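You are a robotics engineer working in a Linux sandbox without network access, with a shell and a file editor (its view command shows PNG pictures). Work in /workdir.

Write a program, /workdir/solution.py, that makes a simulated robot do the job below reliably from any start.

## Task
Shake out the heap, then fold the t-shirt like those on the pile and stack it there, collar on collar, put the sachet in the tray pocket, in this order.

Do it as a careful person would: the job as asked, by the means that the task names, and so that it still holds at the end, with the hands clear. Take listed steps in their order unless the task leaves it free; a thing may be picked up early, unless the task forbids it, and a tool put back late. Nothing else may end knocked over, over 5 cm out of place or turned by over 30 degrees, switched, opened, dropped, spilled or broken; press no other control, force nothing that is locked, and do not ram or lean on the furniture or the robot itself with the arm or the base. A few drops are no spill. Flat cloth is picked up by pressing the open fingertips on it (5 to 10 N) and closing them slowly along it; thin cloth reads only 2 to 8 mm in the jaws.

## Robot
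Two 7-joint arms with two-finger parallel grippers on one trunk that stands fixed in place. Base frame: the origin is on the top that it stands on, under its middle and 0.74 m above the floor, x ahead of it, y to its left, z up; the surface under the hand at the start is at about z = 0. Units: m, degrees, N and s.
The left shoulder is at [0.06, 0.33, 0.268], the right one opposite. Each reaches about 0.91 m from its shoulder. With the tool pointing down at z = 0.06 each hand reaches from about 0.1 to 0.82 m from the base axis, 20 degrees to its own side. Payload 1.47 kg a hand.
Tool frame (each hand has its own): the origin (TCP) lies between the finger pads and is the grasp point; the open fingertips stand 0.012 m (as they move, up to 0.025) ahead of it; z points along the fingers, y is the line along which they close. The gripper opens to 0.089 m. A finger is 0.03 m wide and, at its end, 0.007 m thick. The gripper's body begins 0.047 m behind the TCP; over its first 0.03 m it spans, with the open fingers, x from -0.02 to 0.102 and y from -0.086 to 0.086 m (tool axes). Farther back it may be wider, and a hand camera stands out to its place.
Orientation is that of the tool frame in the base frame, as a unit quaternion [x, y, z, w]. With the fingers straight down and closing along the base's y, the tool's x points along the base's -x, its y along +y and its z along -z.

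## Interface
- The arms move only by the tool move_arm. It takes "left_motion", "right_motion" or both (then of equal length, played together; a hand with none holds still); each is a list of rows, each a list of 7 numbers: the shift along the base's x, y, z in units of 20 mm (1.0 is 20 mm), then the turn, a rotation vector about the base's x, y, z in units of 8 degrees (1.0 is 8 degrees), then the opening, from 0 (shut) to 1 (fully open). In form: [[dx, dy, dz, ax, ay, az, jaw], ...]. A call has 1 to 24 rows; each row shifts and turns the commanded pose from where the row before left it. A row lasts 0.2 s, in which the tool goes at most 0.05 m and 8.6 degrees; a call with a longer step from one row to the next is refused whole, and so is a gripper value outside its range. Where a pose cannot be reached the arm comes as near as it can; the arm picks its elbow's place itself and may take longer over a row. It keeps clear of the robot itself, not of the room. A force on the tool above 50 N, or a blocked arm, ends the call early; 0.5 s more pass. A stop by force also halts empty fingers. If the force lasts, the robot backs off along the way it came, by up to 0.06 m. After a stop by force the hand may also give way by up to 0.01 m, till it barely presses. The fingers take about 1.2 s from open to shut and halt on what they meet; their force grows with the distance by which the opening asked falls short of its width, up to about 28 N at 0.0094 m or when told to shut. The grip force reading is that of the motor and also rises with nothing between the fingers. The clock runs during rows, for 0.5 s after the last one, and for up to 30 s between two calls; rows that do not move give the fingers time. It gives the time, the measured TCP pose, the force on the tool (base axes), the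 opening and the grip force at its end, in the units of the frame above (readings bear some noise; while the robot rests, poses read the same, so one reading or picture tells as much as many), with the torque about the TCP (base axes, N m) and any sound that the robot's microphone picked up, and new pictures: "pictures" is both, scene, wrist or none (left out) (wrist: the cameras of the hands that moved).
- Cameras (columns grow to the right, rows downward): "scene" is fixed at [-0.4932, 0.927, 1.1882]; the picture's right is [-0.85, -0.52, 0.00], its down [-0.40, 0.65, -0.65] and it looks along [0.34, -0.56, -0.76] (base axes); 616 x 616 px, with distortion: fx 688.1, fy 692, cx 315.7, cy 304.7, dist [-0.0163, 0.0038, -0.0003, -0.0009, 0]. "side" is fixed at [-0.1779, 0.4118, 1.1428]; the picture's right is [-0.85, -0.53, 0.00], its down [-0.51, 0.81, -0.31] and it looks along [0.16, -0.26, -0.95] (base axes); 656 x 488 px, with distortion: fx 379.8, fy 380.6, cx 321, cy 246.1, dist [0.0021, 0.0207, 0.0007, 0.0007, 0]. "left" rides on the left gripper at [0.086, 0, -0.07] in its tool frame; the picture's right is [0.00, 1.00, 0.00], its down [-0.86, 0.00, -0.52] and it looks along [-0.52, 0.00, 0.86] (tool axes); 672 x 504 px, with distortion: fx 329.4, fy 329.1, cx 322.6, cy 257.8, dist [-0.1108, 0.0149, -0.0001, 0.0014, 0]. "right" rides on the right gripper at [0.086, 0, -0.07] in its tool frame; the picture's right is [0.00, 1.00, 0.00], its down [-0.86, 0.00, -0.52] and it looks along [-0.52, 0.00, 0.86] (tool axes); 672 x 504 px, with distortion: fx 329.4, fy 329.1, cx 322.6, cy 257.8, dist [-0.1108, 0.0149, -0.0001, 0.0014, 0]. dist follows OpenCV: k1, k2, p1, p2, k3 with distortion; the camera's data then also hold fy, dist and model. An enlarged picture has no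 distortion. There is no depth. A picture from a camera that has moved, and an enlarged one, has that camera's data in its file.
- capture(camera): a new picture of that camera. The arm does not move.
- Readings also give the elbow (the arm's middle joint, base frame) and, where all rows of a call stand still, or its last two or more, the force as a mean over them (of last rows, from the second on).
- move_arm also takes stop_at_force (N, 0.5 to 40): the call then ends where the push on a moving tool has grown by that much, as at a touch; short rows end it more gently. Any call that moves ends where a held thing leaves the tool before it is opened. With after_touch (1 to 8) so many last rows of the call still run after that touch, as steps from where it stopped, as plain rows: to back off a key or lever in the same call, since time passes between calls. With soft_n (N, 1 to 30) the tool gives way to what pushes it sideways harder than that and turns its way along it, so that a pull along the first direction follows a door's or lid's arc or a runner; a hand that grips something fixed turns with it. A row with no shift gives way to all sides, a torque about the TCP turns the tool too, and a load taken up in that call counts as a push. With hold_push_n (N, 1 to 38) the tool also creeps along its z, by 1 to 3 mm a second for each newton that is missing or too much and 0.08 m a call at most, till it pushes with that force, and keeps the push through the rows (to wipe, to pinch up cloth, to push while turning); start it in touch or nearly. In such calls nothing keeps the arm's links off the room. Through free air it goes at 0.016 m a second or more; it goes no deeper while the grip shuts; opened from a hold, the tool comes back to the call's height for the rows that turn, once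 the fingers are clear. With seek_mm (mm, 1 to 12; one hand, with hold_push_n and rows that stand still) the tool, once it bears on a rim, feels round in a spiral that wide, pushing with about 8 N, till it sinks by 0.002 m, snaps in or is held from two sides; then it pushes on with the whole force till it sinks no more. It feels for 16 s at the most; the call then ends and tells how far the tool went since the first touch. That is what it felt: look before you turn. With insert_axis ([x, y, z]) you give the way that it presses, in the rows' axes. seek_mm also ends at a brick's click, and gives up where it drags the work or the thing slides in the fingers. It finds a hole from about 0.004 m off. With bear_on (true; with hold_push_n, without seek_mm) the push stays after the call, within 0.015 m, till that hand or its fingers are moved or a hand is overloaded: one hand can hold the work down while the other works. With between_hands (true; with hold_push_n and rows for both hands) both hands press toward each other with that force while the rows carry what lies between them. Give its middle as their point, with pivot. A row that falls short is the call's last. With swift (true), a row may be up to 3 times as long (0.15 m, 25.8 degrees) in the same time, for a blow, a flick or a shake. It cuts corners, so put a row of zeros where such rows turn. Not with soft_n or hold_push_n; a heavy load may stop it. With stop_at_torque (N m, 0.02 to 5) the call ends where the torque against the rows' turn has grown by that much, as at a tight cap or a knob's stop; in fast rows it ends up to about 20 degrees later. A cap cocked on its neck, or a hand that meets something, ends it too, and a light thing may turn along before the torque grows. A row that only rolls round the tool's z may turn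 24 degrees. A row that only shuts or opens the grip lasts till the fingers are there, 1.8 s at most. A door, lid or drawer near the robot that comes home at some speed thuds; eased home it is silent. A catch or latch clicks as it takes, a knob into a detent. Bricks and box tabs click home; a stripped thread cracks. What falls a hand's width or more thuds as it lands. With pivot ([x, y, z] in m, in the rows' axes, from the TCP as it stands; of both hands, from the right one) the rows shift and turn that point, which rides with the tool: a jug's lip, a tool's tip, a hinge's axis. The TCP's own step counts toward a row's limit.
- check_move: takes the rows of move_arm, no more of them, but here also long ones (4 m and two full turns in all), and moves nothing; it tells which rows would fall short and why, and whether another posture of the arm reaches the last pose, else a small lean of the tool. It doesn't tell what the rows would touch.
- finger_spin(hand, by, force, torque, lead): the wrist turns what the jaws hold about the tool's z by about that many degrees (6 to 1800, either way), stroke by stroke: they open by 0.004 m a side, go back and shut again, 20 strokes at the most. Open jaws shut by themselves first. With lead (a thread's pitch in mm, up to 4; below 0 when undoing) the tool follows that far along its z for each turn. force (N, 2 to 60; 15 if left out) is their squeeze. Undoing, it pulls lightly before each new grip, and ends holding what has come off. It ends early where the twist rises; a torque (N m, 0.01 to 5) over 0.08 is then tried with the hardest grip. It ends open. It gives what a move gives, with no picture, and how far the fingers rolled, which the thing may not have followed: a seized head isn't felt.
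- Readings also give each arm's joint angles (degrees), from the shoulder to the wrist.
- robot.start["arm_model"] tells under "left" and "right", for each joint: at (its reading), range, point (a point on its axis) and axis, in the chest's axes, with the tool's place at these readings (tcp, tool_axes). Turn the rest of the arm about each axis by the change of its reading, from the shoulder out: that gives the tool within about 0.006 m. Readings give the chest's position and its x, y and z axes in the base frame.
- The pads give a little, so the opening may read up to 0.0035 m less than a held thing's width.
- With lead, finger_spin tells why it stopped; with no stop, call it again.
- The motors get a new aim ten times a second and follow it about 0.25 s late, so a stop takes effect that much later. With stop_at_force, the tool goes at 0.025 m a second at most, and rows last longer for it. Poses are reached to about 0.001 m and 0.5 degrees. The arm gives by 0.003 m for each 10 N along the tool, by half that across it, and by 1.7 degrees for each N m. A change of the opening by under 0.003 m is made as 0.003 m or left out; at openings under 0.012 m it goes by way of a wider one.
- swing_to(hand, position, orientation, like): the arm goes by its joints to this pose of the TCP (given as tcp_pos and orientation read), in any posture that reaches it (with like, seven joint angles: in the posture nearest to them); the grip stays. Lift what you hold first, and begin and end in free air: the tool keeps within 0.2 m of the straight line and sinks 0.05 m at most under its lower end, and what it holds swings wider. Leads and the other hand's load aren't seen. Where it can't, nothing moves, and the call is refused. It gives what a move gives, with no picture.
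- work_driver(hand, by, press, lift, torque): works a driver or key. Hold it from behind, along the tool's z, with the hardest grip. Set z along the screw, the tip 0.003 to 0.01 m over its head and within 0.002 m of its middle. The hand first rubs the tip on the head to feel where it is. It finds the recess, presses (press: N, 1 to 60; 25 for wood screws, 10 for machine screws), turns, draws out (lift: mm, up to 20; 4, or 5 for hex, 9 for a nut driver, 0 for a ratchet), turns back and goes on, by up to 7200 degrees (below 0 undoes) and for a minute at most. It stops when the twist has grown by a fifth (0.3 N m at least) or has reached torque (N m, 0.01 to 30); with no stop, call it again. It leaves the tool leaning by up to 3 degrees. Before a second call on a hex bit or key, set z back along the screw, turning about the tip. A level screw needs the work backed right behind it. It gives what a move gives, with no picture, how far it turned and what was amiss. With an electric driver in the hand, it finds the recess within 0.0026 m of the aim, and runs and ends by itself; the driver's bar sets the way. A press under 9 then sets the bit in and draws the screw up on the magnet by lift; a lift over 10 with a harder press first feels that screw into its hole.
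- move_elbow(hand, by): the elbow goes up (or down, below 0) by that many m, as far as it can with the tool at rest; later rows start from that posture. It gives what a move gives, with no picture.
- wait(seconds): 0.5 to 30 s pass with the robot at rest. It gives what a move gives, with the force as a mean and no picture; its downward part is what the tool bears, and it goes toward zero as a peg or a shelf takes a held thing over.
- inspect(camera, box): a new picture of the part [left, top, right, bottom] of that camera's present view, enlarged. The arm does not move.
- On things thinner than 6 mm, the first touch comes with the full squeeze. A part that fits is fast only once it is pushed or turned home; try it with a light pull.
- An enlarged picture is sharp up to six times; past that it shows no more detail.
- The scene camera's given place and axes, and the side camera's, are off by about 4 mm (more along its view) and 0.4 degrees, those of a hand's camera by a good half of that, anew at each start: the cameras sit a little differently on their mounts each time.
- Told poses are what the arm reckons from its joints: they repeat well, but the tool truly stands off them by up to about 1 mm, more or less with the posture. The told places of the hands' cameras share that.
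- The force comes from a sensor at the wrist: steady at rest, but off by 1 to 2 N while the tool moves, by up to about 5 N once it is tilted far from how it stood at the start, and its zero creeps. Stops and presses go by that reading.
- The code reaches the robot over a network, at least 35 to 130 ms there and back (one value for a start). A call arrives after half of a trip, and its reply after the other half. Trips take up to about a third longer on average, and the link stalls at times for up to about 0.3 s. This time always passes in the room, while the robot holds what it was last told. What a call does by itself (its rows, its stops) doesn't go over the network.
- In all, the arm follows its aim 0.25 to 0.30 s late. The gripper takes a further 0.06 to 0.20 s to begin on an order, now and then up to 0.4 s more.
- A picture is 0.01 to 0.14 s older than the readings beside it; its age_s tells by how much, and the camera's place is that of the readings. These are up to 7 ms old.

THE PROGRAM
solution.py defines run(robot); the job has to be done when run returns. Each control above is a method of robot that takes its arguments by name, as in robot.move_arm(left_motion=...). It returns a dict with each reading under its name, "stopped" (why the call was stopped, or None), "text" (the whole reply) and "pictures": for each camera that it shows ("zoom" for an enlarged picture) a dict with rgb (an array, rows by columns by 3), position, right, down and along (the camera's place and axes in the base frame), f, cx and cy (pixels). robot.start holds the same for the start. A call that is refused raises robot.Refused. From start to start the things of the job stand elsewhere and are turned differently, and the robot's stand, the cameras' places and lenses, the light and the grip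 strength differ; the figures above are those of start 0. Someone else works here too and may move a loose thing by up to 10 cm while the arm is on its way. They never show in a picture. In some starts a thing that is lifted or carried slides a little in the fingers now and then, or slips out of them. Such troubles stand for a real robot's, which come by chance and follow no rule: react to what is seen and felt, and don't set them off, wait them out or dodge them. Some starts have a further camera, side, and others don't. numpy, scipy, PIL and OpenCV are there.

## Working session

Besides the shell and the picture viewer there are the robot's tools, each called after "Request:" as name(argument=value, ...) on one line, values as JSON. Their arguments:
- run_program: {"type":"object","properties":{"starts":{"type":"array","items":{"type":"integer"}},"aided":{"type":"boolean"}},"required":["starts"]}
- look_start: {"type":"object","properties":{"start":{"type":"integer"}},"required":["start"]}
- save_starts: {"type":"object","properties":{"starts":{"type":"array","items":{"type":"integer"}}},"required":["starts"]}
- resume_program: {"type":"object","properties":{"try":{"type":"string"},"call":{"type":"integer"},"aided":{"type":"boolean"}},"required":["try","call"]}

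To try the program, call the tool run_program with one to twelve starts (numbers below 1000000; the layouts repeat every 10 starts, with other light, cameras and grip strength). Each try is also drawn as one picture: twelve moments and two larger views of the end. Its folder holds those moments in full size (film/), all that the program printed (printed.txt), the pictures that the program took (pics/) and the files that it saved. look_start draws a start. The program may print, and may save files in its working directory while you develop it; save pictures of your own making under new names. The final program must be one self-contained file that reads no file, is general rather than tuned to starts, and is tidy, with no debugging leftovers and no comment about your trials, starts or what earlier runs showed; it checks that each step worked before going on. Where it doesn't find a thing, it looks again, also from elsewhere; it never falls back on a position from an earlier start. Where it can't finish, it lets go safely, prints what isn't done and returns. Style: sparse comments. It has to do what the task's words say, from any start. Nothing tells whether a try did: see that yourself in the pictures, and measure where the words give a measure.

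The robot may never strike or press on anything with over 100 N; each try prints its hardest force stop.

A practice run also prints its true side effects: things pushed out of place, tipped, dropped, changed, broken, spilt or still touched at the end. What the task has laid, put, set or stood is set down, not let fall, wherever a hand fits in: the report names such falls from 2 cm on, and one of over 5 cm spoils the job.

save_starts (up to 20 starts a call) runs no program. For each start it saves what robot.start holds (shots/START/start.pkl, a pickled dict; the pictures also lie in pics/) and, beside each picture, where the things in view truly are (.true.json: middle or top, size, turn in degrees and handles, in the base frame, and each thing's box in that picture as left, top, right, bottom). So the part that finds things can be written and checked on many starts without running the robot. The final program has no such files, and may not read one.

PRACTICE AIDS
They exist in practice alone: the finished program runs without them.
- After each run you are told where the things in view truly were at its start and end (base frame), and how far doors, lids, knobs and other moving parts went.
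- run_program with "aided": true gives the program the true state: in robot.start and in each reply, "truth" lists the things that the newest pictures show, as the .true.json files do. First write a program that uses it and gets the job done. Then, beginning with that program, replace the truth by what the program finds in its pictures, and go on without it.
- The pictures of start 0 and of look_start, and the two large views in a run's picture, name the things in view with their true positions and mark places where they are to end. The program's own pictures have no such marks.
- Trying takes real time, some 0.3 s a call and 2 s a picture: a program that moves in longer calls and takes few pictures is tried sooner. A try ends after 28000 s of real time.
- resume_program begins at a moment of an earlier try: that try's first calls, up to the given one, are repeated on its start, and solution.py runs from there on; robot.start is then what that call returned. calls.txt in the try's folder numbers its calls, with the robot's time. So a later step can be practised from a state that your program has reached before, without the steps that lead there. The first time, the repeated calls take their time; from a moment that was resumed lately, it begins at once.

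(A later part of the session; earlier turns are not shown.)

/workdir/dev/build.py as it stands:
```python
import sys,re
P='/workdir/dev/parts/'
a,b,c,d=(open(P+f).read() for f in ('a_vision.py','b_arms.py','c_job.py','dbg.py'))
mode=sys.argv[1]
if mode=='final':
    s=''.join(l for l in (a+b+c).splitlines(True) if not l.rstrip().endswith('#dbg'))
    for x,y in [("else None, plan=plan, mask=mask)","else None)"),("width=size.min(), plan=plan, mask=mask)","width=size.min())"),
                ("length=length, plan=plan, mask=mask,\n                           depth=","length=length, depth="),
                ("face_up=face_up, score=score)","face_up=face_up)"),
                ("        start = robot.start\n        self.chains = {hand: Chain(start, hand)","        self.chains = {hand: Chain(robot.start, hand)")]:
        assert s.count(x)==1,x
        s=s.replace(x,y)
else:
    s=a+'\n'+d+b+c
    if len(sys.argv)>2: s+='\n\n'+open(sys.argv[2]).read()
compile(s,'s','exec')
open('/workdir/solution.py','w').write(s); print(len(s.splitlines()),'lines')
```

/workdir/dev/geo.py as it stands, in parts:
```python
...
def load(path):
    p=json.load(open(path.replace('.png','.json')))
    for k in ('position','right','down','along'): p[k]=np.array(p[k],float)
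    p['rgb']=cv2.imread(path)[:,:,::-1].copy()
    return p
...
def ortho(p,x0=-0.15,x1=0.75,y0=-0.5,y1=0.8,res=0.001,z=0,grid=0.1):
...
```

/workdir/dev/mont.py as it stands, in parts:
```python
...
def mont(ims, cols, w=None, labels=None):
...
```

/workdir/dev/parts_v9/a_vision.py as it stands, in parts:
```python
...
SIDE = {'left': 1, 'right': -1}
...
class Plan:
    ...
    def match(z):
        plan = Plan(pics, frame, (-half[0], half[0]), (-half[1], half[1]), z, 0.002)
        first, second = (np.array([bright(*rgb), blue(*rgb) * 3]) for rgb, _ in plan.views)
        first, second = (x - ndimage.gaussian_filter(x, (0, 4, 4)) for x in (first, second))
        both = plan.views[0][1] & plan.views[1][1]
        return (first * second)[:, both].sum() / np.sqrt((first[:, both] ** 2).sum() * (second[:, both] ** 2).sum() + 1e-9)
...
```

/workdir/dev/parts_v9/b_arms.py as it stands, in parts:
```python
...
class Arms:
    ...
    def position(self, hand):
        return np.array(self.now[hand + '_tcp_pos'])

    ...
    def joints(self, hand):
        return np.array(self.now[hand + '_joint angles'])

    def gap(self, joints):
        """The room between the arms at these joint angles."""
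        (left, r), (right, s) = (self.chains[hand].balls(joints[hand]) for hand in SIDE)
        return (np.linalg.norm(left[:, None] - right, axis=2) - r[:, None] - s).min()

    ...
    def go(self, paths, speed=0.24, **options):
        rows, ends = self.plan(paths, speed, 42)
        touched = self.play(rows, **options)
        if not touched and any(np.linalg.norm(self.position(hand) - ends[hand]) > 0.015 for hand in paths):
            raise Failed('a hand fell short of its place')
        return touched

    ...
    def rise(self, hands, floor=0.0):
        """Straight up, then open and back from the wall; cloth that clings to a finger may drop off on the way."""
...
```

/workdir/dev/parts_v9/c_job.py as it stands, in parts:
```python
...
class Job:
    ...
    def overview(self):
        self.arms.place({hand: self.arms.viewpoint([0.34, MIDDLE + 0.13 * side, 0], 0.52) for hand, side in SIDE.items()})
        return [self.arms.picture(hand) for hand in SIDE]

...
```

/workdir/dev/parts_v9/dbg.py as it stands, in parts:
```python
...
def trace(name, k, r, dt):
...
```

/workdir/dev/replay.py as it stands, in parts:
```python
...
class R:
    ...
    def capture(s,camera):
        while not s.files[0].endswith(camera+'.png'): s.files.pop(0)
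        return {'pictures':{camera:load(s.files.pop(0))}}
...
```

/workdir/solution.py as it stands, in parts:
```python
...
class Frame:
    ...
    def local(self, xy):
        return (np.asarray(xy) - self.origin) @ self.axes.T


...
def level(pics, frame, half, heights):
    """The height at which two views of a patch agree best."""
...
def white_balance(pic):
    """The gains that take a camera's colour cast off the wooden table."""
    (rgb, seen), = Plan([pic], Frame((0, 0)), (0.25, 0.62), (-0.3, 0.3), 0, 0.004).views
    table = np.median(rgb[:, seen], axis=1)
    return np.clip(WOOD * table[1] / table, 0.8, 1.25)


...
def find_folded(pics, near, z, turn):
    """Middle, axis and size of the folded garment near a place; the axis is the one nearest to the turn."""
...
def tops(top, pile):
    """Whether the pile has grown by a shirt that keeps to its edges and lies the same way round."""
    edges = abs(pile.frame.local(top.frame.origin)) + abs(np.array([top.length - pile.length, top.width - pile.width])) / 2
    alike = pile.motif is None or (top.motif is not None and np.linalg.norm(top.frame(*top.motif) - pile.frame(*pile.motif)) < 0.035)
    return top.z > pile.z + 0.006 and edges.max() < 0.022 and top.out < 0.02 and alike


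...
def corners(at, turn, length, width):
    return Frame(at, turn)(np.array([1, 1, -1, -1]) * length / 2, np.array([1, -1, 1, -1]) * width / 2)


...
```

```bash
cd /workdir; ls runs/047_start146 runs/047_start146/film; ls runs/047_start146/pics | head -100 | tr '\n' ' '; grep -n "" runs/047_start146/calls.txt | cut -c1-220 | sed -n 1,80p; cat dev/mont.py; cat dev/geo.py
```

```text
runs/047_start146:
calls.txt
film
film.png
pics
printed.txt
solution.py

runs/047_start146/film:
00_0s.png
01_21s.png
02_54s.png
03_77s.png
04_94s.png
05_118s.png
06_153s.png
07_186s.png
08_220s.png
09_262s.png
10_327s.png
11_370s.png
000_left.json 000_left.png 000_right.json 000_right.png 000_scene.json 000_scene.png 000_side.json 000_side.png 004_left.json 004_left.png 005_right.json 005_right.png 007_left.json 007_left.png 010_left.json 010_left.png 012_left.json 012_left.png 013_right.json 013_right.png 016_right.json 016_right.png 036_left.json 036_left.png 037_right.json 037_right.png 060_left.json 060_left.png 061_right.json 061_right.png 076_left.json 076_left.png 077_right.json 077_right.png 099_left.json 099_left.png 100_right.json 100_right.png 114_left.json 114_left.png 115_right.json 115_right.png 129_left.json 129_left.png 130_right.json 130_right.png 143_left.json 143_left.png 144_right.json 144_right.png 148_left.json 148_left.png 150_left.json 150_left.png 158_left.json 158_left.png 160_left.json 160_left.png 162_left.json 162_left.png 172_left.json 172_left.png 174_left.json 174_left.png 176_left.json 176_left.png 178_right.json 178_right.png 183_right.json 183_right.png 185_right.json 185_right.png 197_left.json 197_left.png 200_left.json 200_left.png 204_left.json 204_left.png 206_left.json 206_left.png 214_left.json 214_left.png 221_left.json 221_left.png 1:1 4.6 s swing_to
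2:2 9.3 s swing_to
3:3 9.4 s capture
4:4 9.4 s capture
5:5 13.0 s swing_to
6:6 13.1 s capture
7:7 15.6 s swing_to
8:8 15.7 s capture
9:9 19.5 s swing_to
10:10 19.5 s capture
11:11 19.6 s capture
12:12 21.3 s swing_to
13:13 21.4 s capture
14:14 23.7 s swing_to
15:15 25.8 s swing_to
16:16 27.2 s move_arm
17:17 36.0 s move_arm
18:18 39.3 s move_arm
19:19 45.5 s move_arm
20:20 46.3 s move_arm
21:21 47.7 s move_arm
22:22 49.6 s move_arm
23:23 54.0 s move_arm
24:24 55.2 s move_arm
25:25 56.8 s move_arm
26:26 58.9 s swing_to
27:27 60.9 s swing_to
28:28 60.9 s capture
29:29 61.0 s capture
30:30 63.7 s swing_to
31:31 65.9 s swing_to
32:32 67.3 s move_arm
33:33 76.5 s move_arm
34:34 79.6 s move_arm
35:35 81.1 s move_arm
36:36 82.0 s move_arm
37:37 83.5 s move_arm
38:38 85.3 s move_arm
39:39 86.7 s move_arm
40:40 88.4 s move_arm
41:41 89.4 s move_arm
42:42 90.4 s move_arm
43:43 91.8 s move_arm
44:44 94.2 s move_arm
45:45 96.1 s swing_to
46:46 98.0 s swing_to
47:47 98.0 s capture
48:48 98.1 s capture
49:49 100.8 s swing_to
50:50 102.2 s swing_to
51:51 103.8 s move_arm
52:52 105.6 s move_arm
53:53 110.6 s move_arm
54:54 111.5 s move_arm
55:55 113.0 s wait
56:56 114.8 s move_arm
57:57 116.2 s move_arm
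58:58 117.8 s swing_to
59:59 119.6 s swing_to
60:60 119.7 s capture
61:61 119.7 s capture
62:62 122.5 s swing_to
63:63 124.5 s swing_to
64:64 125.9 s move_arm
65:65 135.1 s move_arm
66:66 139.3 s move_arm
67:67 140.9 s move_arm
68:68 141.8 s move_arm
69:69 144.0 s move_arm
70:70 145.8 s move_arm
71:71 147.8 s move_arm
72:72 149.6 s move_arm
73:73 151.4 s move_arm
74:74 153.4 s move_arm
75:75 154.6 s move_arm
76:76 157.0 s move_arm
77:77 159.0 s swing_to
78:78 160.8 s swing_to
79:79 160.9 s capture
80:80 161.0 s capture
import sys, cv2, numpy as np
def mont(ims, cols, w=None, labels=None):
    h0=max(i.shape[0] for i in ims); w0=max(i.shape[1] for i in ims)
    s=1 if w is None else w/w0
    H,W=int(h0*s),int(w0*s)
    rows=(len(ims)+cols-1)//cols
    out=np.zeros((rows*H,cols*W,3),np.uint8)
    for k,i in enumerate(ims):
        if i.ndim==2: i=np.dstack([i]*3)
        j=cv2.resize(i,(min(W,int(i.shape[1]*s)),min(H,int(i.shape[0]*s))),interpolation=cv2.INTER_AREA)
        if labels: cv2.putText(j,str(labels[k]),(5,18),0,0.6,(0,0,0),3);cv2.putText(j,str(labels[k]),(5,18),0,0.6,(0,255,255),1)
        out[k//cols*H:k//cols*H+j.shape[0],k%cols*W:k%cols*W+j.shape[1]]=j
    return out
if __name__=='__main__':
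    o,cols,w=sys.argv[1],int(sys.argv[2]),int(sys.argv[3]); fs=sys.argv[4:]
    cv2.imwrite(o,mont([cv2.imread(f) for f in fs],cols,w,['/'.join(f.split('/')[-3:]).replace('pics/','').replace('.png','')[-30:] for f in fs]))
import json, numpy as np, cv2, pickle
def load(path):
    p=json.load(open(path.replace('.png','.json')))
    for k in ('position','right','down','along'): p[k]=np.array(p[k],float)
    p['rgb']=cv2.imread(path)[:,:,::-1].copy()
    return p
def project(p,X):
    X=np.asarray(X,float); d=X-p['position']
    z=d@p['along']; z=np.where(z>1e-4,z,1e-4)
    x=d@p['right']/z; y=d@p['down']/z
    k=p.get('dist')
    if k is not None:
        r2=np.minimum(x*x+y*y,3.0); g=1+k[0]*r2+k[1]*r2**2+k[4]*r2**3
        x,y=x*g+2*k[2]*x*y+k[3]*(r2+2*x*x), y*g+k[2]*(r2+2*y*y)+2*k[3]*x*y
    return np.stack([p['f']*x+p['cx'],p.get('fy',p['f'])*y+p['cy']],-1)
def ray(p,uv):
    uv=np.asarray(uv,float).reshape(-1,1,2)
    K=np.array([[p['f'],0,p['cx']],[0,p.get('fy',p['f']),p['cy']],[0,0,1]])
    n=cv2.undistortPointsIter(uv,K,np.array(p.get('dist',np.zeros(5)),float),None,None,(3,30,1e-9)).reshape(-1,2)
    return n[:,:1]*p['right']+n[:,1:]*p['down']+p['along']
def onplane(p,uv,z=0):
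    r=ray(p,uv); return p['position']+r*((z-p['position'][2])/r[:,2:])
def ortho(p,x0=-0.15,x1=0.75,y0=-0.5,y1=0.8,res=0.001,z=0,grid=0.1):
    xs=np.arange(x1,x0,-res); ys=np.arange(y1,y0,-res)
    X,Y=np.meshgrid(xs,ys,indexing='ij')
    uv=project(p,np.stack([X,Y,np.full_like(X,z)],-1)).astype(np.float32)
    im=cv2.remap(p['rgb'],uv[...,0],uv[...,1],cv2.INTER_CUBIC)[:,:,::-1].copy()
    if grid:
        ov=im.copy()
        for x in np.arange(np.ceil(x0/grid),x1/grid)*grid:
            r=int(round((x1-x)/res)); cv2.line(ov,(0,r),(im.shape[1],r),(255,255,255),1); cv2.putText(im,f'{x:.2f}',(2,r-2),0,0.4,(0,255,255),1);cv2.putText(ov,f'{x:.2f}',(2,r-2),0,0.4,(0,255,255),1)
        for y in np.arange(np.ceil(y0/grid),y1/grid)*grid:
            c=int(round((y1-y)/res)); cv2.line(ov,(c,0),(c,im.shape[0]),(255,255,255),1); cv2.putText(im,f'{y:.2f}',(c+2,12),0,0.4,(0,255,255),1);cv2.putText(ov,f'{y:.2f}',(c+2,12),0,0.4,(0,255,255),1)
        im=cv2.addWeighted(im,0.75,ov,0.25,0)
    return im
```

View /workdir/runs/047_start146/film.png

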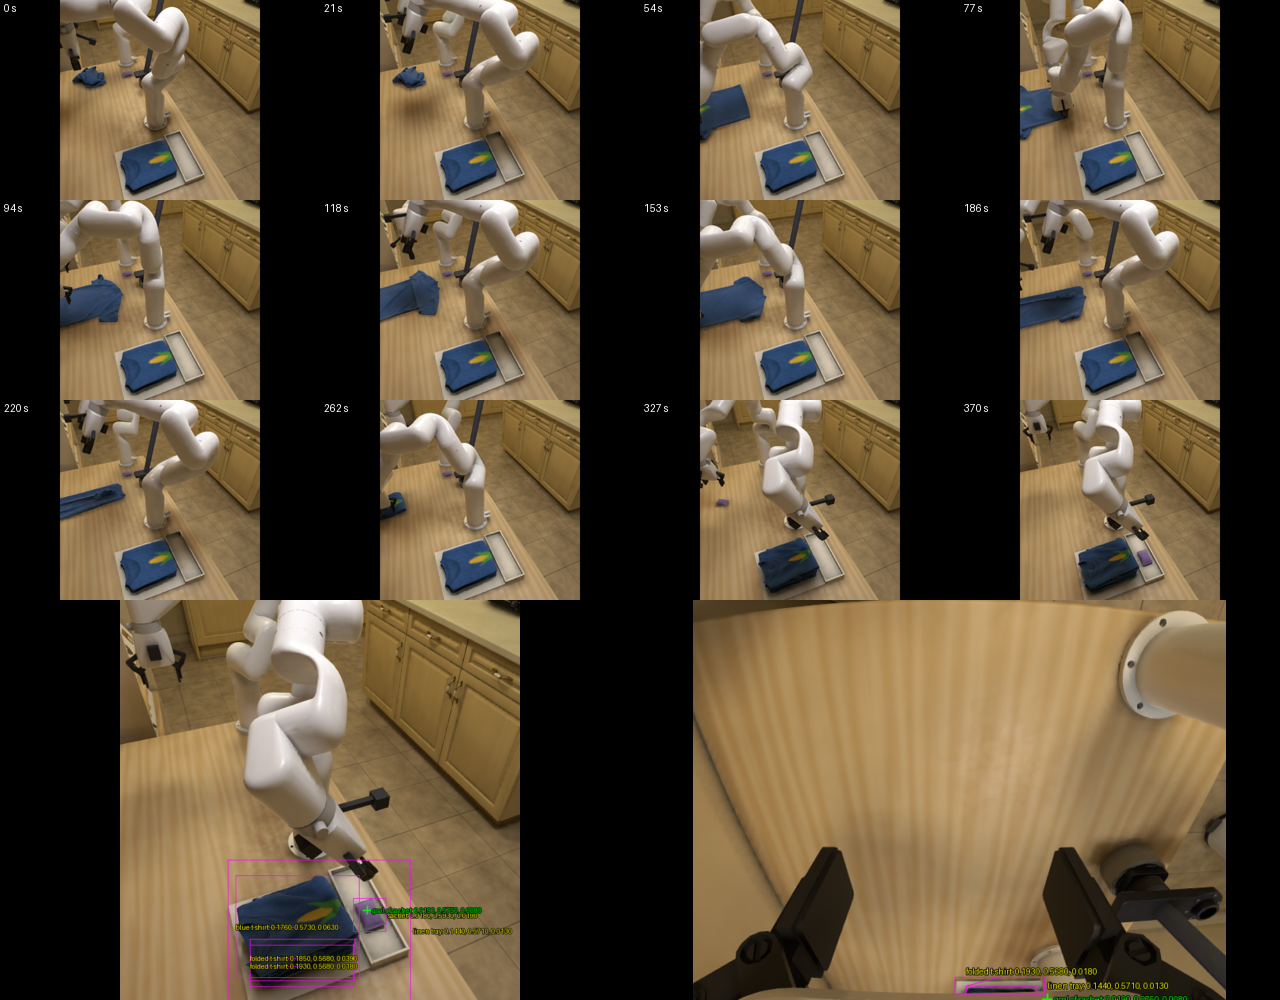

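```bash
cd /workdir; python dev/mont.py view/a.jpg 2 600 runs/047_start146/pics/060_left.png runs/047_start146/pics/061_right.png runs/047_start146/pics/076_left.png runs/047_start146/pics/077_right.png; cat > dev/x8.py <<'E'
def run(robot):
    s = robot.start
    def pr(s):
        print(s.get('t'), s.get('stopped'), s.get('sound'))
        for h in SIDE: print(h, s[h+'_tcp_pos'], s[h+'_orientation'], s[h+'_ft_force'], s[h+'_moment'], s[h+'_gripper_width'], s[h+'_grip_force'], s[h+'_joint angles'], s[h+'_elbow'])
    pr(s); print(s.get('text'))
    job = Job(robot); arms = job.arms; arms.wall = 0.70
    arms.jaw = {h: 0.025 for h in SIDE}
    print('gap', arms.gap({h: arms.joints(h) for h in SIDE}))
    for c in ('left','right','scene'): robot.capture(camera=c)
    try: arms.rise(SIDE)
    except Failed as f: print('FAILED', f)
    pr(arms.now)
    print('gap', arms.gap({h: arms.joints(h) for h in SIDE}))
    for c in ('left','right','scene'): robot.capture(camera=c)
E
python dev/build.py dev dev/x8.py
```

```text
1322 lines
```

Request:
resume_program(try="047_start146", call=53)

```text
start 146: the program ran to its end; ended at 113 s after 7 calls; force stops 0; side effects: none; picture: runs/048_start146/film.png
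truly, at the start (base frame, m): blue t-shirt middle [0.345, -0.198, 0.028], its own corners (two of the hem, then the upper outer ends) [[0.281, -0.183, 0.002], [0.314, -0.269, 0.002], [0.345, -0.295, 0.001], [0.297, -0.118, 0.001]], the middle of its top edge [0.446, -0.214, 0.002], 20% lying open; sachet middle [0.092, -0.159, 0.011], turned -86.0 degrees; tray pocket top [0.019, 0.575, 0.008], turned 88.0 degrees; lid board middle [0.519, 0.135, 0.746], turned -90.0 degrees
truly, at the end (base frame, m): blue t-shirt middle [0.365, -0.038, 0.004], its own corners (two of the hem, then the upper outer ends) [[0.565, 0.137, 0.012], [0.587, -0.173, 0.011], [0.274, -0.283, 0.002], [0.249, 0.189, 0.008]], the middle of its top edge [0.193, -0.059, 0.002], 90% lying open; sachet middle [0.092, -0.159, 0.011], turned -86.0 degrees; tray pocket top [0.019, 0.575, 0.008], turned 88.0 degrees
110.6 None None
left [0.292, 0.0925, 0.0272] [1.0, 0.01, 0.004, 0.009] [0.0, -7.7, 10.2] [-0.42, 0.08, 0.02] 0.0268 3.5 [42.6, -0.2, 3.0, 158.3, 1.2, 20.9, 45.7] [0.096, 0.2931, 0.5611]
right [0.2977, -0.2575, 0.0278] [1.0, 0.01, 0.002, -0.005] [0.3, 11.7, 1.6] [0.26, 0.0, -0.17] 0.0273 5.0 [26.5, -15.5, -12.7, 173.7, -7.8, 21.3, 20.4] [0.039, -0.353, 0.5642]
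t: 110.6
left_tcp_pos: [0.292, 0.0925, 0.0272]
left_orientation: [1.0, 0.01, 0.004, 0.009]
left_ft_force: [0.0, -7.7, 10.2]
left_still pressing with: 12
left_moment: [-0.42, 0.08, 0.02]
left_gripper_width: 0.0268
left_grip_force: 3.5
left_joint angles: [42.6, -0.2, 3.0, 158.3, 1.2, 20.9, 45.7]
left_elbow: [0.096, 0.2931, 0.5611]
right_tcp_pos: [0.2977, -0.2575, 0.0278]
right_orientation: [1.0, 0.01, 0.002, -0.005]
right_ft_force: [0.3, 11.7, 1.6]
right_moment: [0.26, 0.0, -0.17]
right_gripper_width: 0.0273
right_grip_force: 5.0
right_joint angles: [26.5, -15.5, -12.7, 173.7, -7.8, 21.3, 20.4]
right_elbow: [0.039, -0.353, 0.5642]
right joints allow a turn about the tool's z of: [180.0, -230.0]
chest position: [-0.0, 0.0001, 0.2681]
chest axes: [[1.0, 0.0, 0.0001], [0.0, 1.0, 0.0], [-0.0001, 0.0, 1.0]]
gap 0.17262366123432984
112.4 None None
left [0.2883, 0.0989, 0.152] [1.0, 0.01, 0.002, 0.002] [0.4, 0.1, -0.4] [-0.01, 0.05, 0.0] 0.0876 0.1 [42.0, -22.8, 3.3, 152.7, 1.6, 49.8, 45.3] [0.0089, 0.371, 0.5579]
right [0.2974, -0.26, 0.1589] [1.0, 0.012, 0.001, -0.001] [-0.1, 0.1, 0.1] [0.0, -0.02, 0.0] 0.0884 0.1 [24.9, -43.5, -8.6, 164.4, -6.9, 58.8, 20.8] [-0.0859, -0.4061, 0.516]
gap 0.1797116853169503
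```

View /workdir/view/a.jpg

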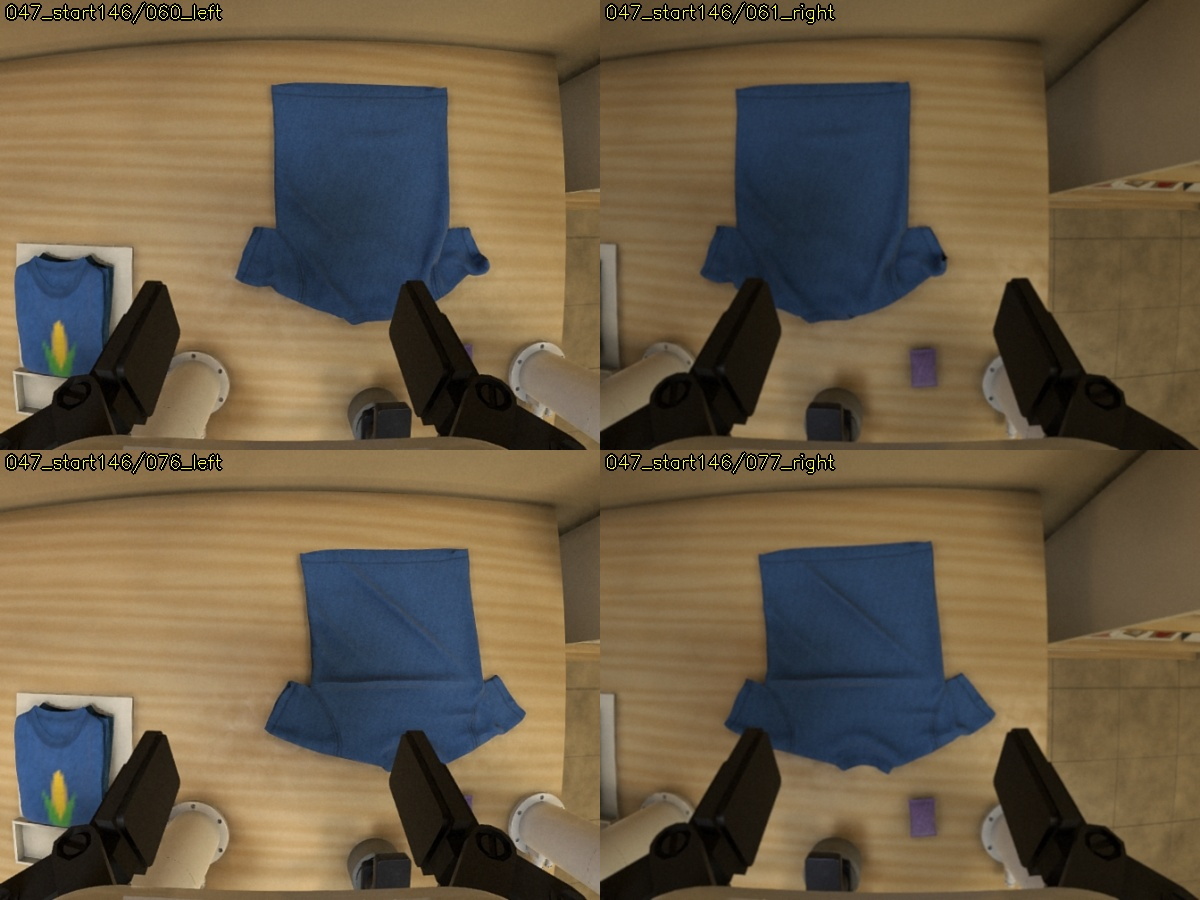

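```bash
cd /workdir; cp dev/final_047.py solution.py; cat > dev/chk.py <<'E'
import sys,glob,json,numpy as np,cv2,importlib.util
sys.path.insert(0,'/workdir/dev')
from geo import load,ortho
from mont import mont
spec=importlib.util.spec_from_file_location('s','/workdir/dev/final_047.py'); S=importlib.util.module_from_spec(spec); spec.loader.exec_module(S)
pre=sys.argv[1]; tops=[];obl=[];lab=[]
for d in sorted(glob.glob(f'/workdir/runs/{pre}_start*')):
    fs=sorted(glob.glob(d+'/pics/*_left.png'))[1:]
    P=[load(f) for f in fs]
    def aim(p,z=0.04): return (p['position']+p['along']*(z-p['position'][2])/p['along'][2])[:2]
    tilt=lambda p: np.degrees(np.arccos(-p['along'][2]))
    idx=[k for k,p in enumerate(P) if abs(tilt(p)-35)<1.5 and aim(p)[1]>0.45]
    k0,k1=idx[0],idx[-1]
    res=[]
    for k in (k0,k1):
        pics=[P[k-1],P[k]]
        g=S.white_balance(P[0]); pics=[dict(p,rgb=p['rgb']*g) for p in pics]
        near=aim(P[k]); f=S.find_folded(pics[:1],near,0.04,0)
        z=S.level(pics,f.frame,(0.09,0.07),np.arange(0.01,0.13,0.002)); f=S.find_folded(pics[:1],near,z-0.006,0); res.append((f,z))
    (a,za),(b,zb)=res
    off=a.frame.local(b.frame.origin)
    print(d[-3:],f'pile {a.length:.3f}x{a.width:.3f} z{za:.3f} | top {b.length:.3f}x{b.width:.3f} z{zb:.3f} off {off.round(3)} turn {b.frame.turn-a.frame.turn:.1f} out {b.out:.3f} fill {b.fill:.2f} motif {np.round(a.motif,3)} {np.round(b.motif,3)}')
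    c=a.frame.origin
    im=ortho(P[k1-1],c[0]-0.16,c[0]+0.16,c[1]-0.15,c[1]+0.15,0.001,zb,0)
    px=lambda q:(int((c[1]+0.15-q[1])/0.001),int((c[0]+0.16-q[0])/0.001))
    cv2.polylines(im,[np.array([px(q) for q in S.corners(c,a.frame.turn,a.length,a.width)[[0,1,3,2]]])],True,(0,255,255),1)
    tops.append(im); obl.append(P[k1]['rgb'][110:400,170:480,::-1].copy()); lab.append(d[-3:])
cv2.imwrite('/workdir/view/a.jpg',mont(tops,4,330,lab)); cv2.imwrite('/workdir/view/b.jpg',mont(obl,4,330,lab))
E
python dev/chk.py 047
```

```text
138 pile 0.224x0.180 z0.044 | top 0.233x0.191 z0.070 off [-0.002  0.002] turn -0.1 out 0.005 fill 0.97 motif [-0.069  0.003] [-0.065  0.003]
139 pile 0.227x0.180 z0.044 | top 0.227x0.184 z0.076 off [0.003 0.003] turn -0.1 out 0.005 fill 0.94 motif [-0.071  0.003] [-0.069  0.009]
140 pile 0.227x0.181 z0.042 | top 0.233x0.196 z0.070 off [ 0.003 -0.005] turn -2.3 out 0.006 fill 0.96 motif [-0.071  0.003] [-0.068  0.006]
141 pile 0.231x0.182 z0.042 | top 0.234x0.187 z0.072 off [0.011 0.003] turn 0.5 out 0.002 fill 0.95 motif [-0.073  0.003] [-0.066  0.001]
142 pile 0.224x0.178 z0.042 | top 0.241x0.184 z0.072 off [0.007 0.004] turn 0.1 out 0.004 fill 0.96 motif [-0.069  0.003] [-0.058 -0.01 ]
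143 pile 0.226x0.178 z0.044 | top 0.228x0.182 z0.070 off [0.003 0.004] turn 1.1 out 0.003 fill 0.95 motif [-0.071  0.003] [-0.066  0.006]
144 pile 0.223x0.176 z0.044 | top 0.223x0.179 z0.072 off [0.003 0.005] turn 1.6 out 0.002 fill 0.95 motif [-0.07   0.003] [-0.065  0.005]
145 pile 0.221x0.177 z0.044 | top 0.216x0.183 z0.074 off [0.004 0.006] turn -0.2 out 0.002 fill 0.95 motif [-0.068  0.002] [-0.071 -0.002]
146 pile 0.223x0.178 z0.044 | top 0.224x0.174 z0.072 off [0.005 0.003] turn 0.4 out 0.003 fill 0.95 motif [-0.069  0.003] [-0.067  0.005]
147 pile 0.226x0.180 z0.042 | top 0.230x0.188 z0.074 off [0.002 0.002] turn -0.7 out 0.003 fill 0.95 motif [-0.072  0.003] [-0.063 -0.002]
148 pile 0.223x0.179 z0.044 | top 0.228x0.193 z0.070 off [0.006 0.005] turn 1.0 out 0.002 fill 0.94 motif [-0.069  0.003] [-0.068 -0.003]
149 pile 0.227x0.180 z0.042 | top 0.239x0.187 z0.068 off [0.01  0.001] turn 0.3 out 0.003 fill 0.94 motif [-0.071  0.003] [-0.063  0.   ]
```

View /workdir/view/a.jpg

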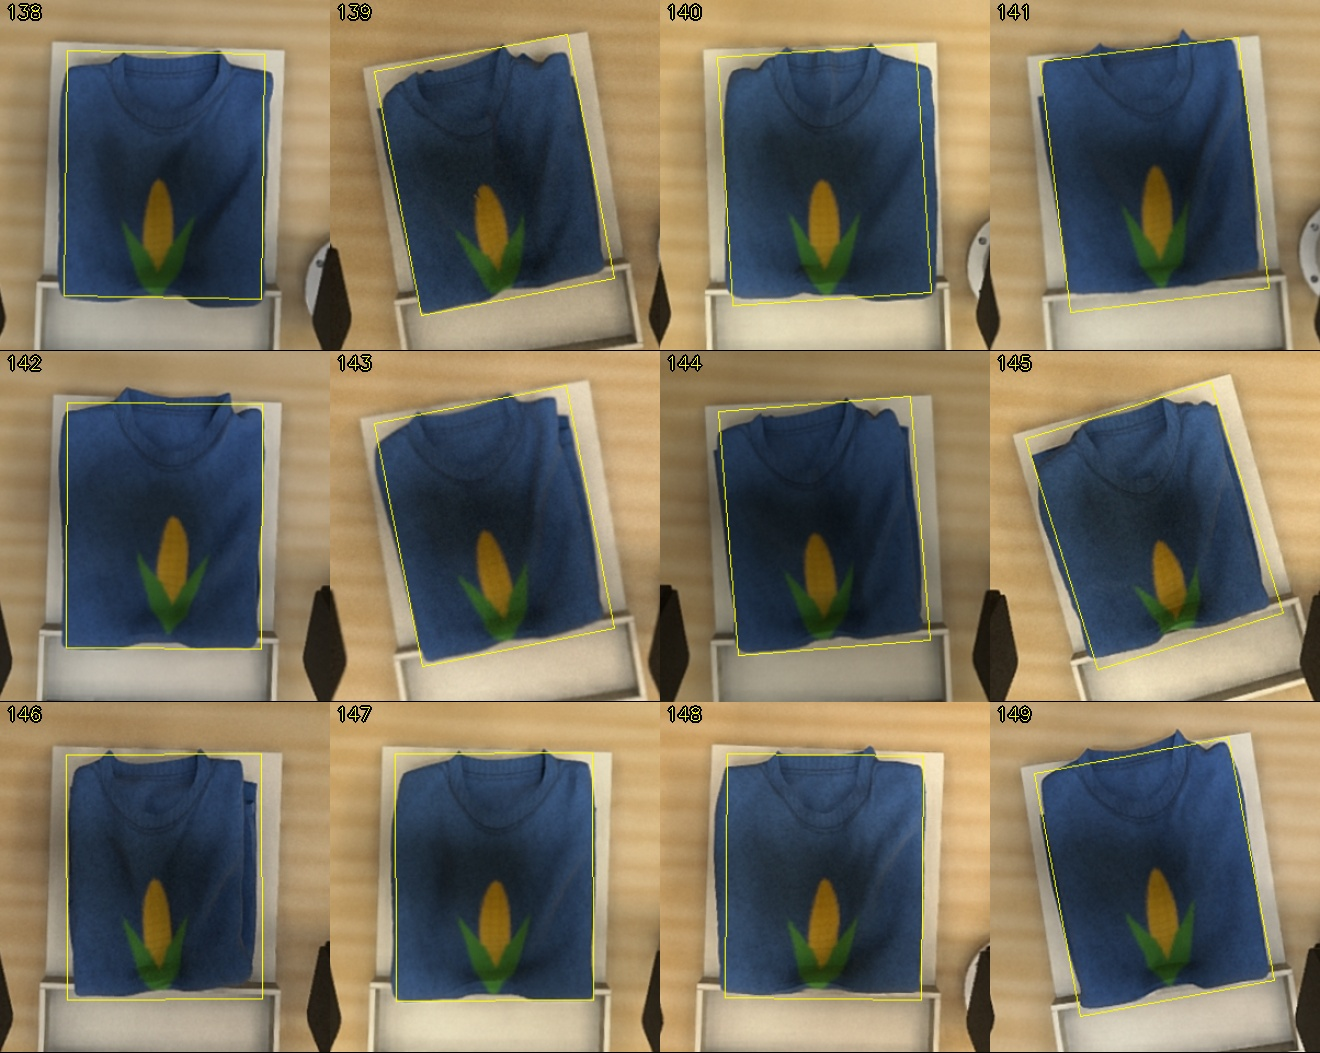

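View /workdir/view/b.jpg

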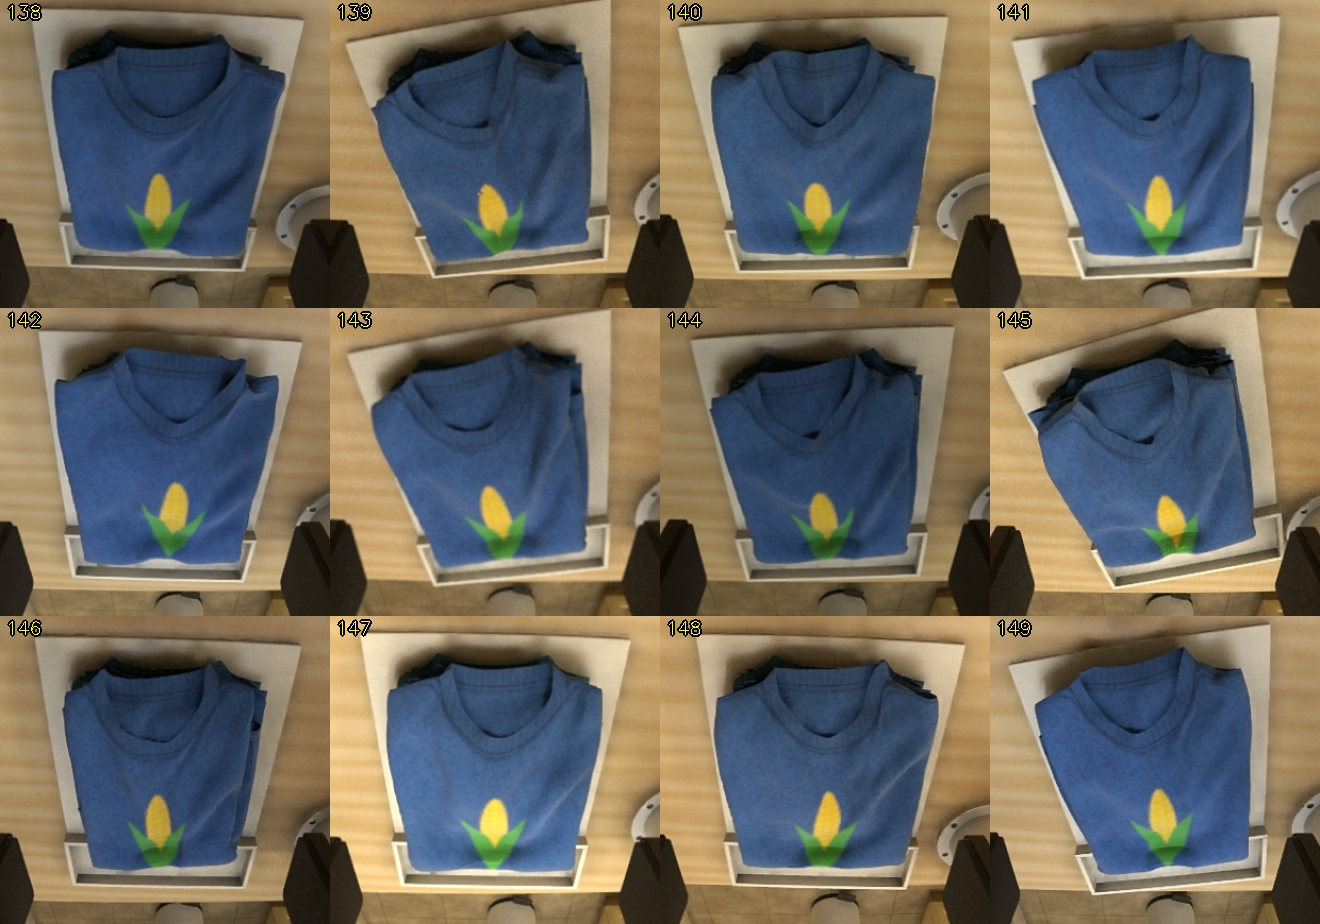

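```bash
cd /workdir; cat > dev/x8.py <<'E'
def run(robot):
    s = robot.start
    def pr(s):
        print(s.get('t'), s.get('stopped'), s.get('sound'))
        for h in SIDE: print(h, s[h+'_tcp_pos'], s[h+'_ft_force'], s[h+'_moment'], s[h+'_gripper_width'], s[h+'_grip_force'])
    job = Job(robot); arms = job.arms; arms.wall = 0.70
    arms.jaw = {h: 0.025 for h in SIDE}
    try: arms.rise(SIDE)
    except Failed as f: print('FAILED', f)
    pr(arms.now)
    for c in ('left','right','scene'): robot.capture(camera=c)
E
python dev/build.py dev dev/x8.py; python dev/mont.py view/a.jpg 3 440 $(ls runs/048_start146/pics/*.png | tail -6)
```

```text
1318 lines
```

Request:
resume_program(try="047_start146", call=53)

```text
start 146: the program ran to its end; ended at 112 s after 4 calls; force stops 0; side effects: cookout tee is still touched; picture: runs/049_start146/film.png
truly, at the start (base frame, m): blue t-shirt middle [0.345, -0.198, 0.028], its own corners (two of the hem, then the upper outer ends) [[0.281, -0.183, 0.002], [0.314, -0.269, 0.002], [0.345, -0.295, 0.001], [0.297, -0.118, 0.001]], the middle of its top edge [0.446, -0.214, 0.002], 20% lying open; sachet middle [0.092, -0.159, 0.011], turned -86.0 degrees; tray pocket top [0.019, 0.575, 0.008], turned 88.0 degrees; lid board middle [0.519, 0.135, 0.746], turned -90.0 degrees
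truly, at the end (base frame, m): blue t-shirt middle [0.337, -0.027, 0.054], its own corners (two of the hem, then the upper outer ends) [[0.532, 0.123, 0.011], [0.506, -0.191, 0.013], [0.285, -0.25, 0.088], [0.295, 0.152, 0.048]], the middle of its top edge [0.251, -0.026, 0.088], 63% lying open; sachet middle [0.092, -0.159, 0.011], turned -86.0 degrees; tray pocket top [0.019, 0.575, 0.008], turned 88.0 degrees
112.0 None None
left [0.2882, 0.099, 0.1525] [0.2, -2.6, -0.4] [-0.09, 0.0, 0.06] 0.0733 0.0
right [0.2966, -0.2597, 0.158] [-0.1, 3.6, 0.0] [-0.02, 0.0, -0.04] 0.0796 0.0
```

View /workdir/view/a.jpg

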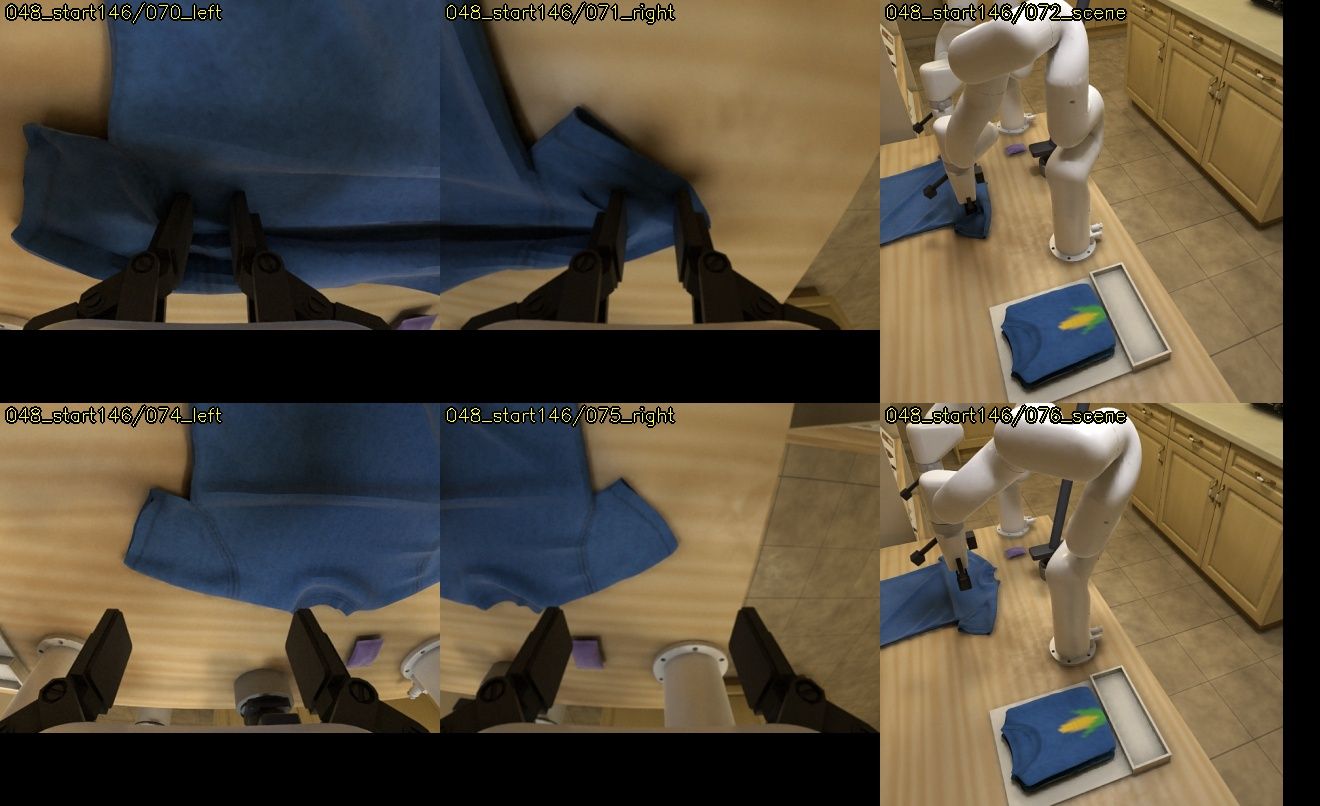

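```bash
cd /workdir; cat > dev/x8.py <<'E'
def run(robot):
    def pr(s):
        print(s.get('t'), s.get('stopped'), s.get('sound'))
        for h in SIDE: print(h, s[h+'_tcp_pos'], s[h+'_ft_force'], s[h+'_gripper_width'], s[h+'_grip_force'])
    job = Job(robot); arms = job.arms; arms.wall = 0.70
    arms.jaw = {h: 0.025 for h in SIDE}
    try:
        arms.go({'right': [(arms.position('right') + [0, 0.03, 0.008],)]}, speed=0.08); pr(arms.now)
        arms.rise(SIDE)
    except Failed as f: print('FAILED', f)
    pr(arms.now)
    for k,p in enumerate(job.overview()): cv2.imwrite(f'o{k}.jpg', np.asarray(p['rgb'])[:,:,::-1])
E
python dev/build.py dev dev/x8.py
```

```text
1319 lines
```

Request:
resume_program(try="047_start146", call=53)

```text
start 146: the program ran to its end; ended at 116 s after 5 calls; force stops 0; side effects: none; picture: runs/050_start146/film.png
truly, at the start (base frame, m): blue t-shirt middle [0.345, -0.198, 0.028], its own corners (two of the hem, then the upper outer ends) [[0.281, -0.183, 0.002], [0.314, -0.269, 0.002], [0.345, -0.295, 0.001], [0.297, -0.118, 0.001]], the middle of its top edge [0.446, -0.214, 0.002], 20% lying open; sachet middle [0.092, -0.159, 0.011], turned -86.0 degrees; tray pocket top [0.019, 0.575, 0.008], turned 88.0 degrees; lid board middle [0.519, 0.135, 0.746], turned -90.0 degrees
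truly, at the end (base frame, m): blue t-shirt middle [0.365, -0.033, 0.004], its own corners (two of the hem, then the upper outer ends) [[0.572, 0.141, 0.013], [0.584, -0.172, 0.011], [0.274, -0.27, 0.003], [0.243, 0.19, 0.006]], the middle of its top edge [0.18, -0.06, 0.002], 91% lying open; sachet middle [0.092, -0.159, 0.011], turned -86.0 degrees; tray pocket top [0.019, 0.575, 0.008], turned 88.0 degrees; lid board middle [0.519, 0.135, 0.746], turned -90.0 degrees
FAILED stopped in row 2 (right hand): the held thing left the tool; the commanded pose is now the measured one
111.7 stopped in row 2 (right hand): the held thing left the tool; the commanded pose is now the measured one None
left [0.2917, 0.0931, 0.0272] [0.4, -5.9, 11.6] 0.0264 2.3
right [0.2959, -0.2305, 0.0341] [-0.2, 2.8, 0.2] 0.0253 1.5
[ WARN:0@62.822] global loadsave.cpp:1063 imwrite_ Unsupported depth image for selected encoder is fallbacked to CV_8U.
```

```bash
cd /workdir; python dev/mont.py view/a.jpg 2 560 runs/050_start146/o*.jpg
```

```text
(no output)
```

View /workdir/view/a.jpg

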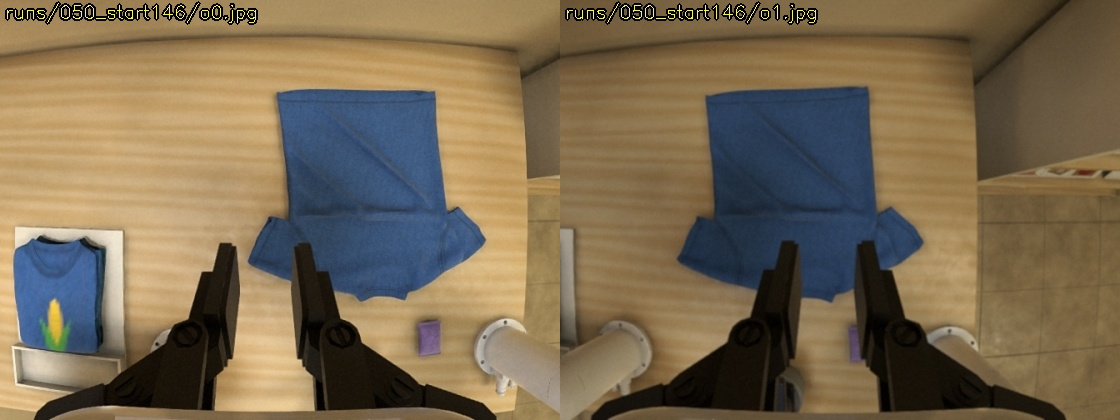

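```bash
cd /workdir; python - <<'E'
import glob,re
out=[]
for f in sorted(glob.glob('runs/0[34]*/trace.txt')):
    L=open(f).read().split('\n@')
    for k,l in enumerate(L):
        if re.match(r'\d+ smooth',l):
            moves=[m for m in L[k+1:k+12] if 'move_arm' in m[:16]]
            if len(moves)>=4:
                F=re.findall(r'F=\[([^\]]*)\]',moves[2])
                out.append((f[5:18],l.split()[-1],F, 'STOP' in moves[2], 'STOP' in moves[3]))
print(len(out))
import numpy as np
print(sorted(round(abs(float(o[2][0].split(',')[1])),1) for o in out if len(o[2])==1))
print([o for o in out if o[3] or o[4] or (len(o[2])==1 and abs(float(o[2][0].split(',')[1]))>4)])
E
```

```text
52
[0.0, 0.1, 0.1, 0.1, 0.1, 0.2, 0.2, 0.2, 0.2, 0.2, 0.2, 0.2, 0.2, 0.3, 0.3, 0.3, 0.4, 0.5, 0.5, 0.6, 0.6, 0.7, 0.7, 0.7, 0.7, 0.8, 0.8, 0.9, 0.9, 1.0, 1.1, 1.1, 1.1, 1.1, 1.2, 1.2, 1.2, 1.2, 1.3, 1.3, 1.7, 2.1, 4.7, 6.4, 8.0, 9.2, 11.6, 11.8, 11.9, 12.3, 14.2, 17.3]
[('037_start82/t', '-1', ['-0.3, 12.3, 1.8'], False, False), ('037_start88/t', '1', ['-0.4, -9.2, 1.0'], False, False), ('037_start88/t', '1', ['0.3, -8.0, 1.0'], False, False), ('037_start88/t', '-1', ['-0.9, 17.3, 0.6'], False, False), ('037_start90/t', '-1', ['-0.4, 14.2, 3.1'], False, False), ('037_start90/t', '1', ['0.2, -4.7, 0.3'], False, False), ('037_start91/t', '1', ['-0.5, -11.6, 1.5'], False, False), ('037_start91/t', '1', ['1.0, -11.8, 0.9'], False, False), ('039_start97/t', '1', ['0.0, -11.9, 2.0'], False, False), ('042_start114/', '-1', ['-0.1, -0.2, 0.0'], True, False), ('042_start120/', '-1', ['0.2, 6.4, 1.5'], False, False)]
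```

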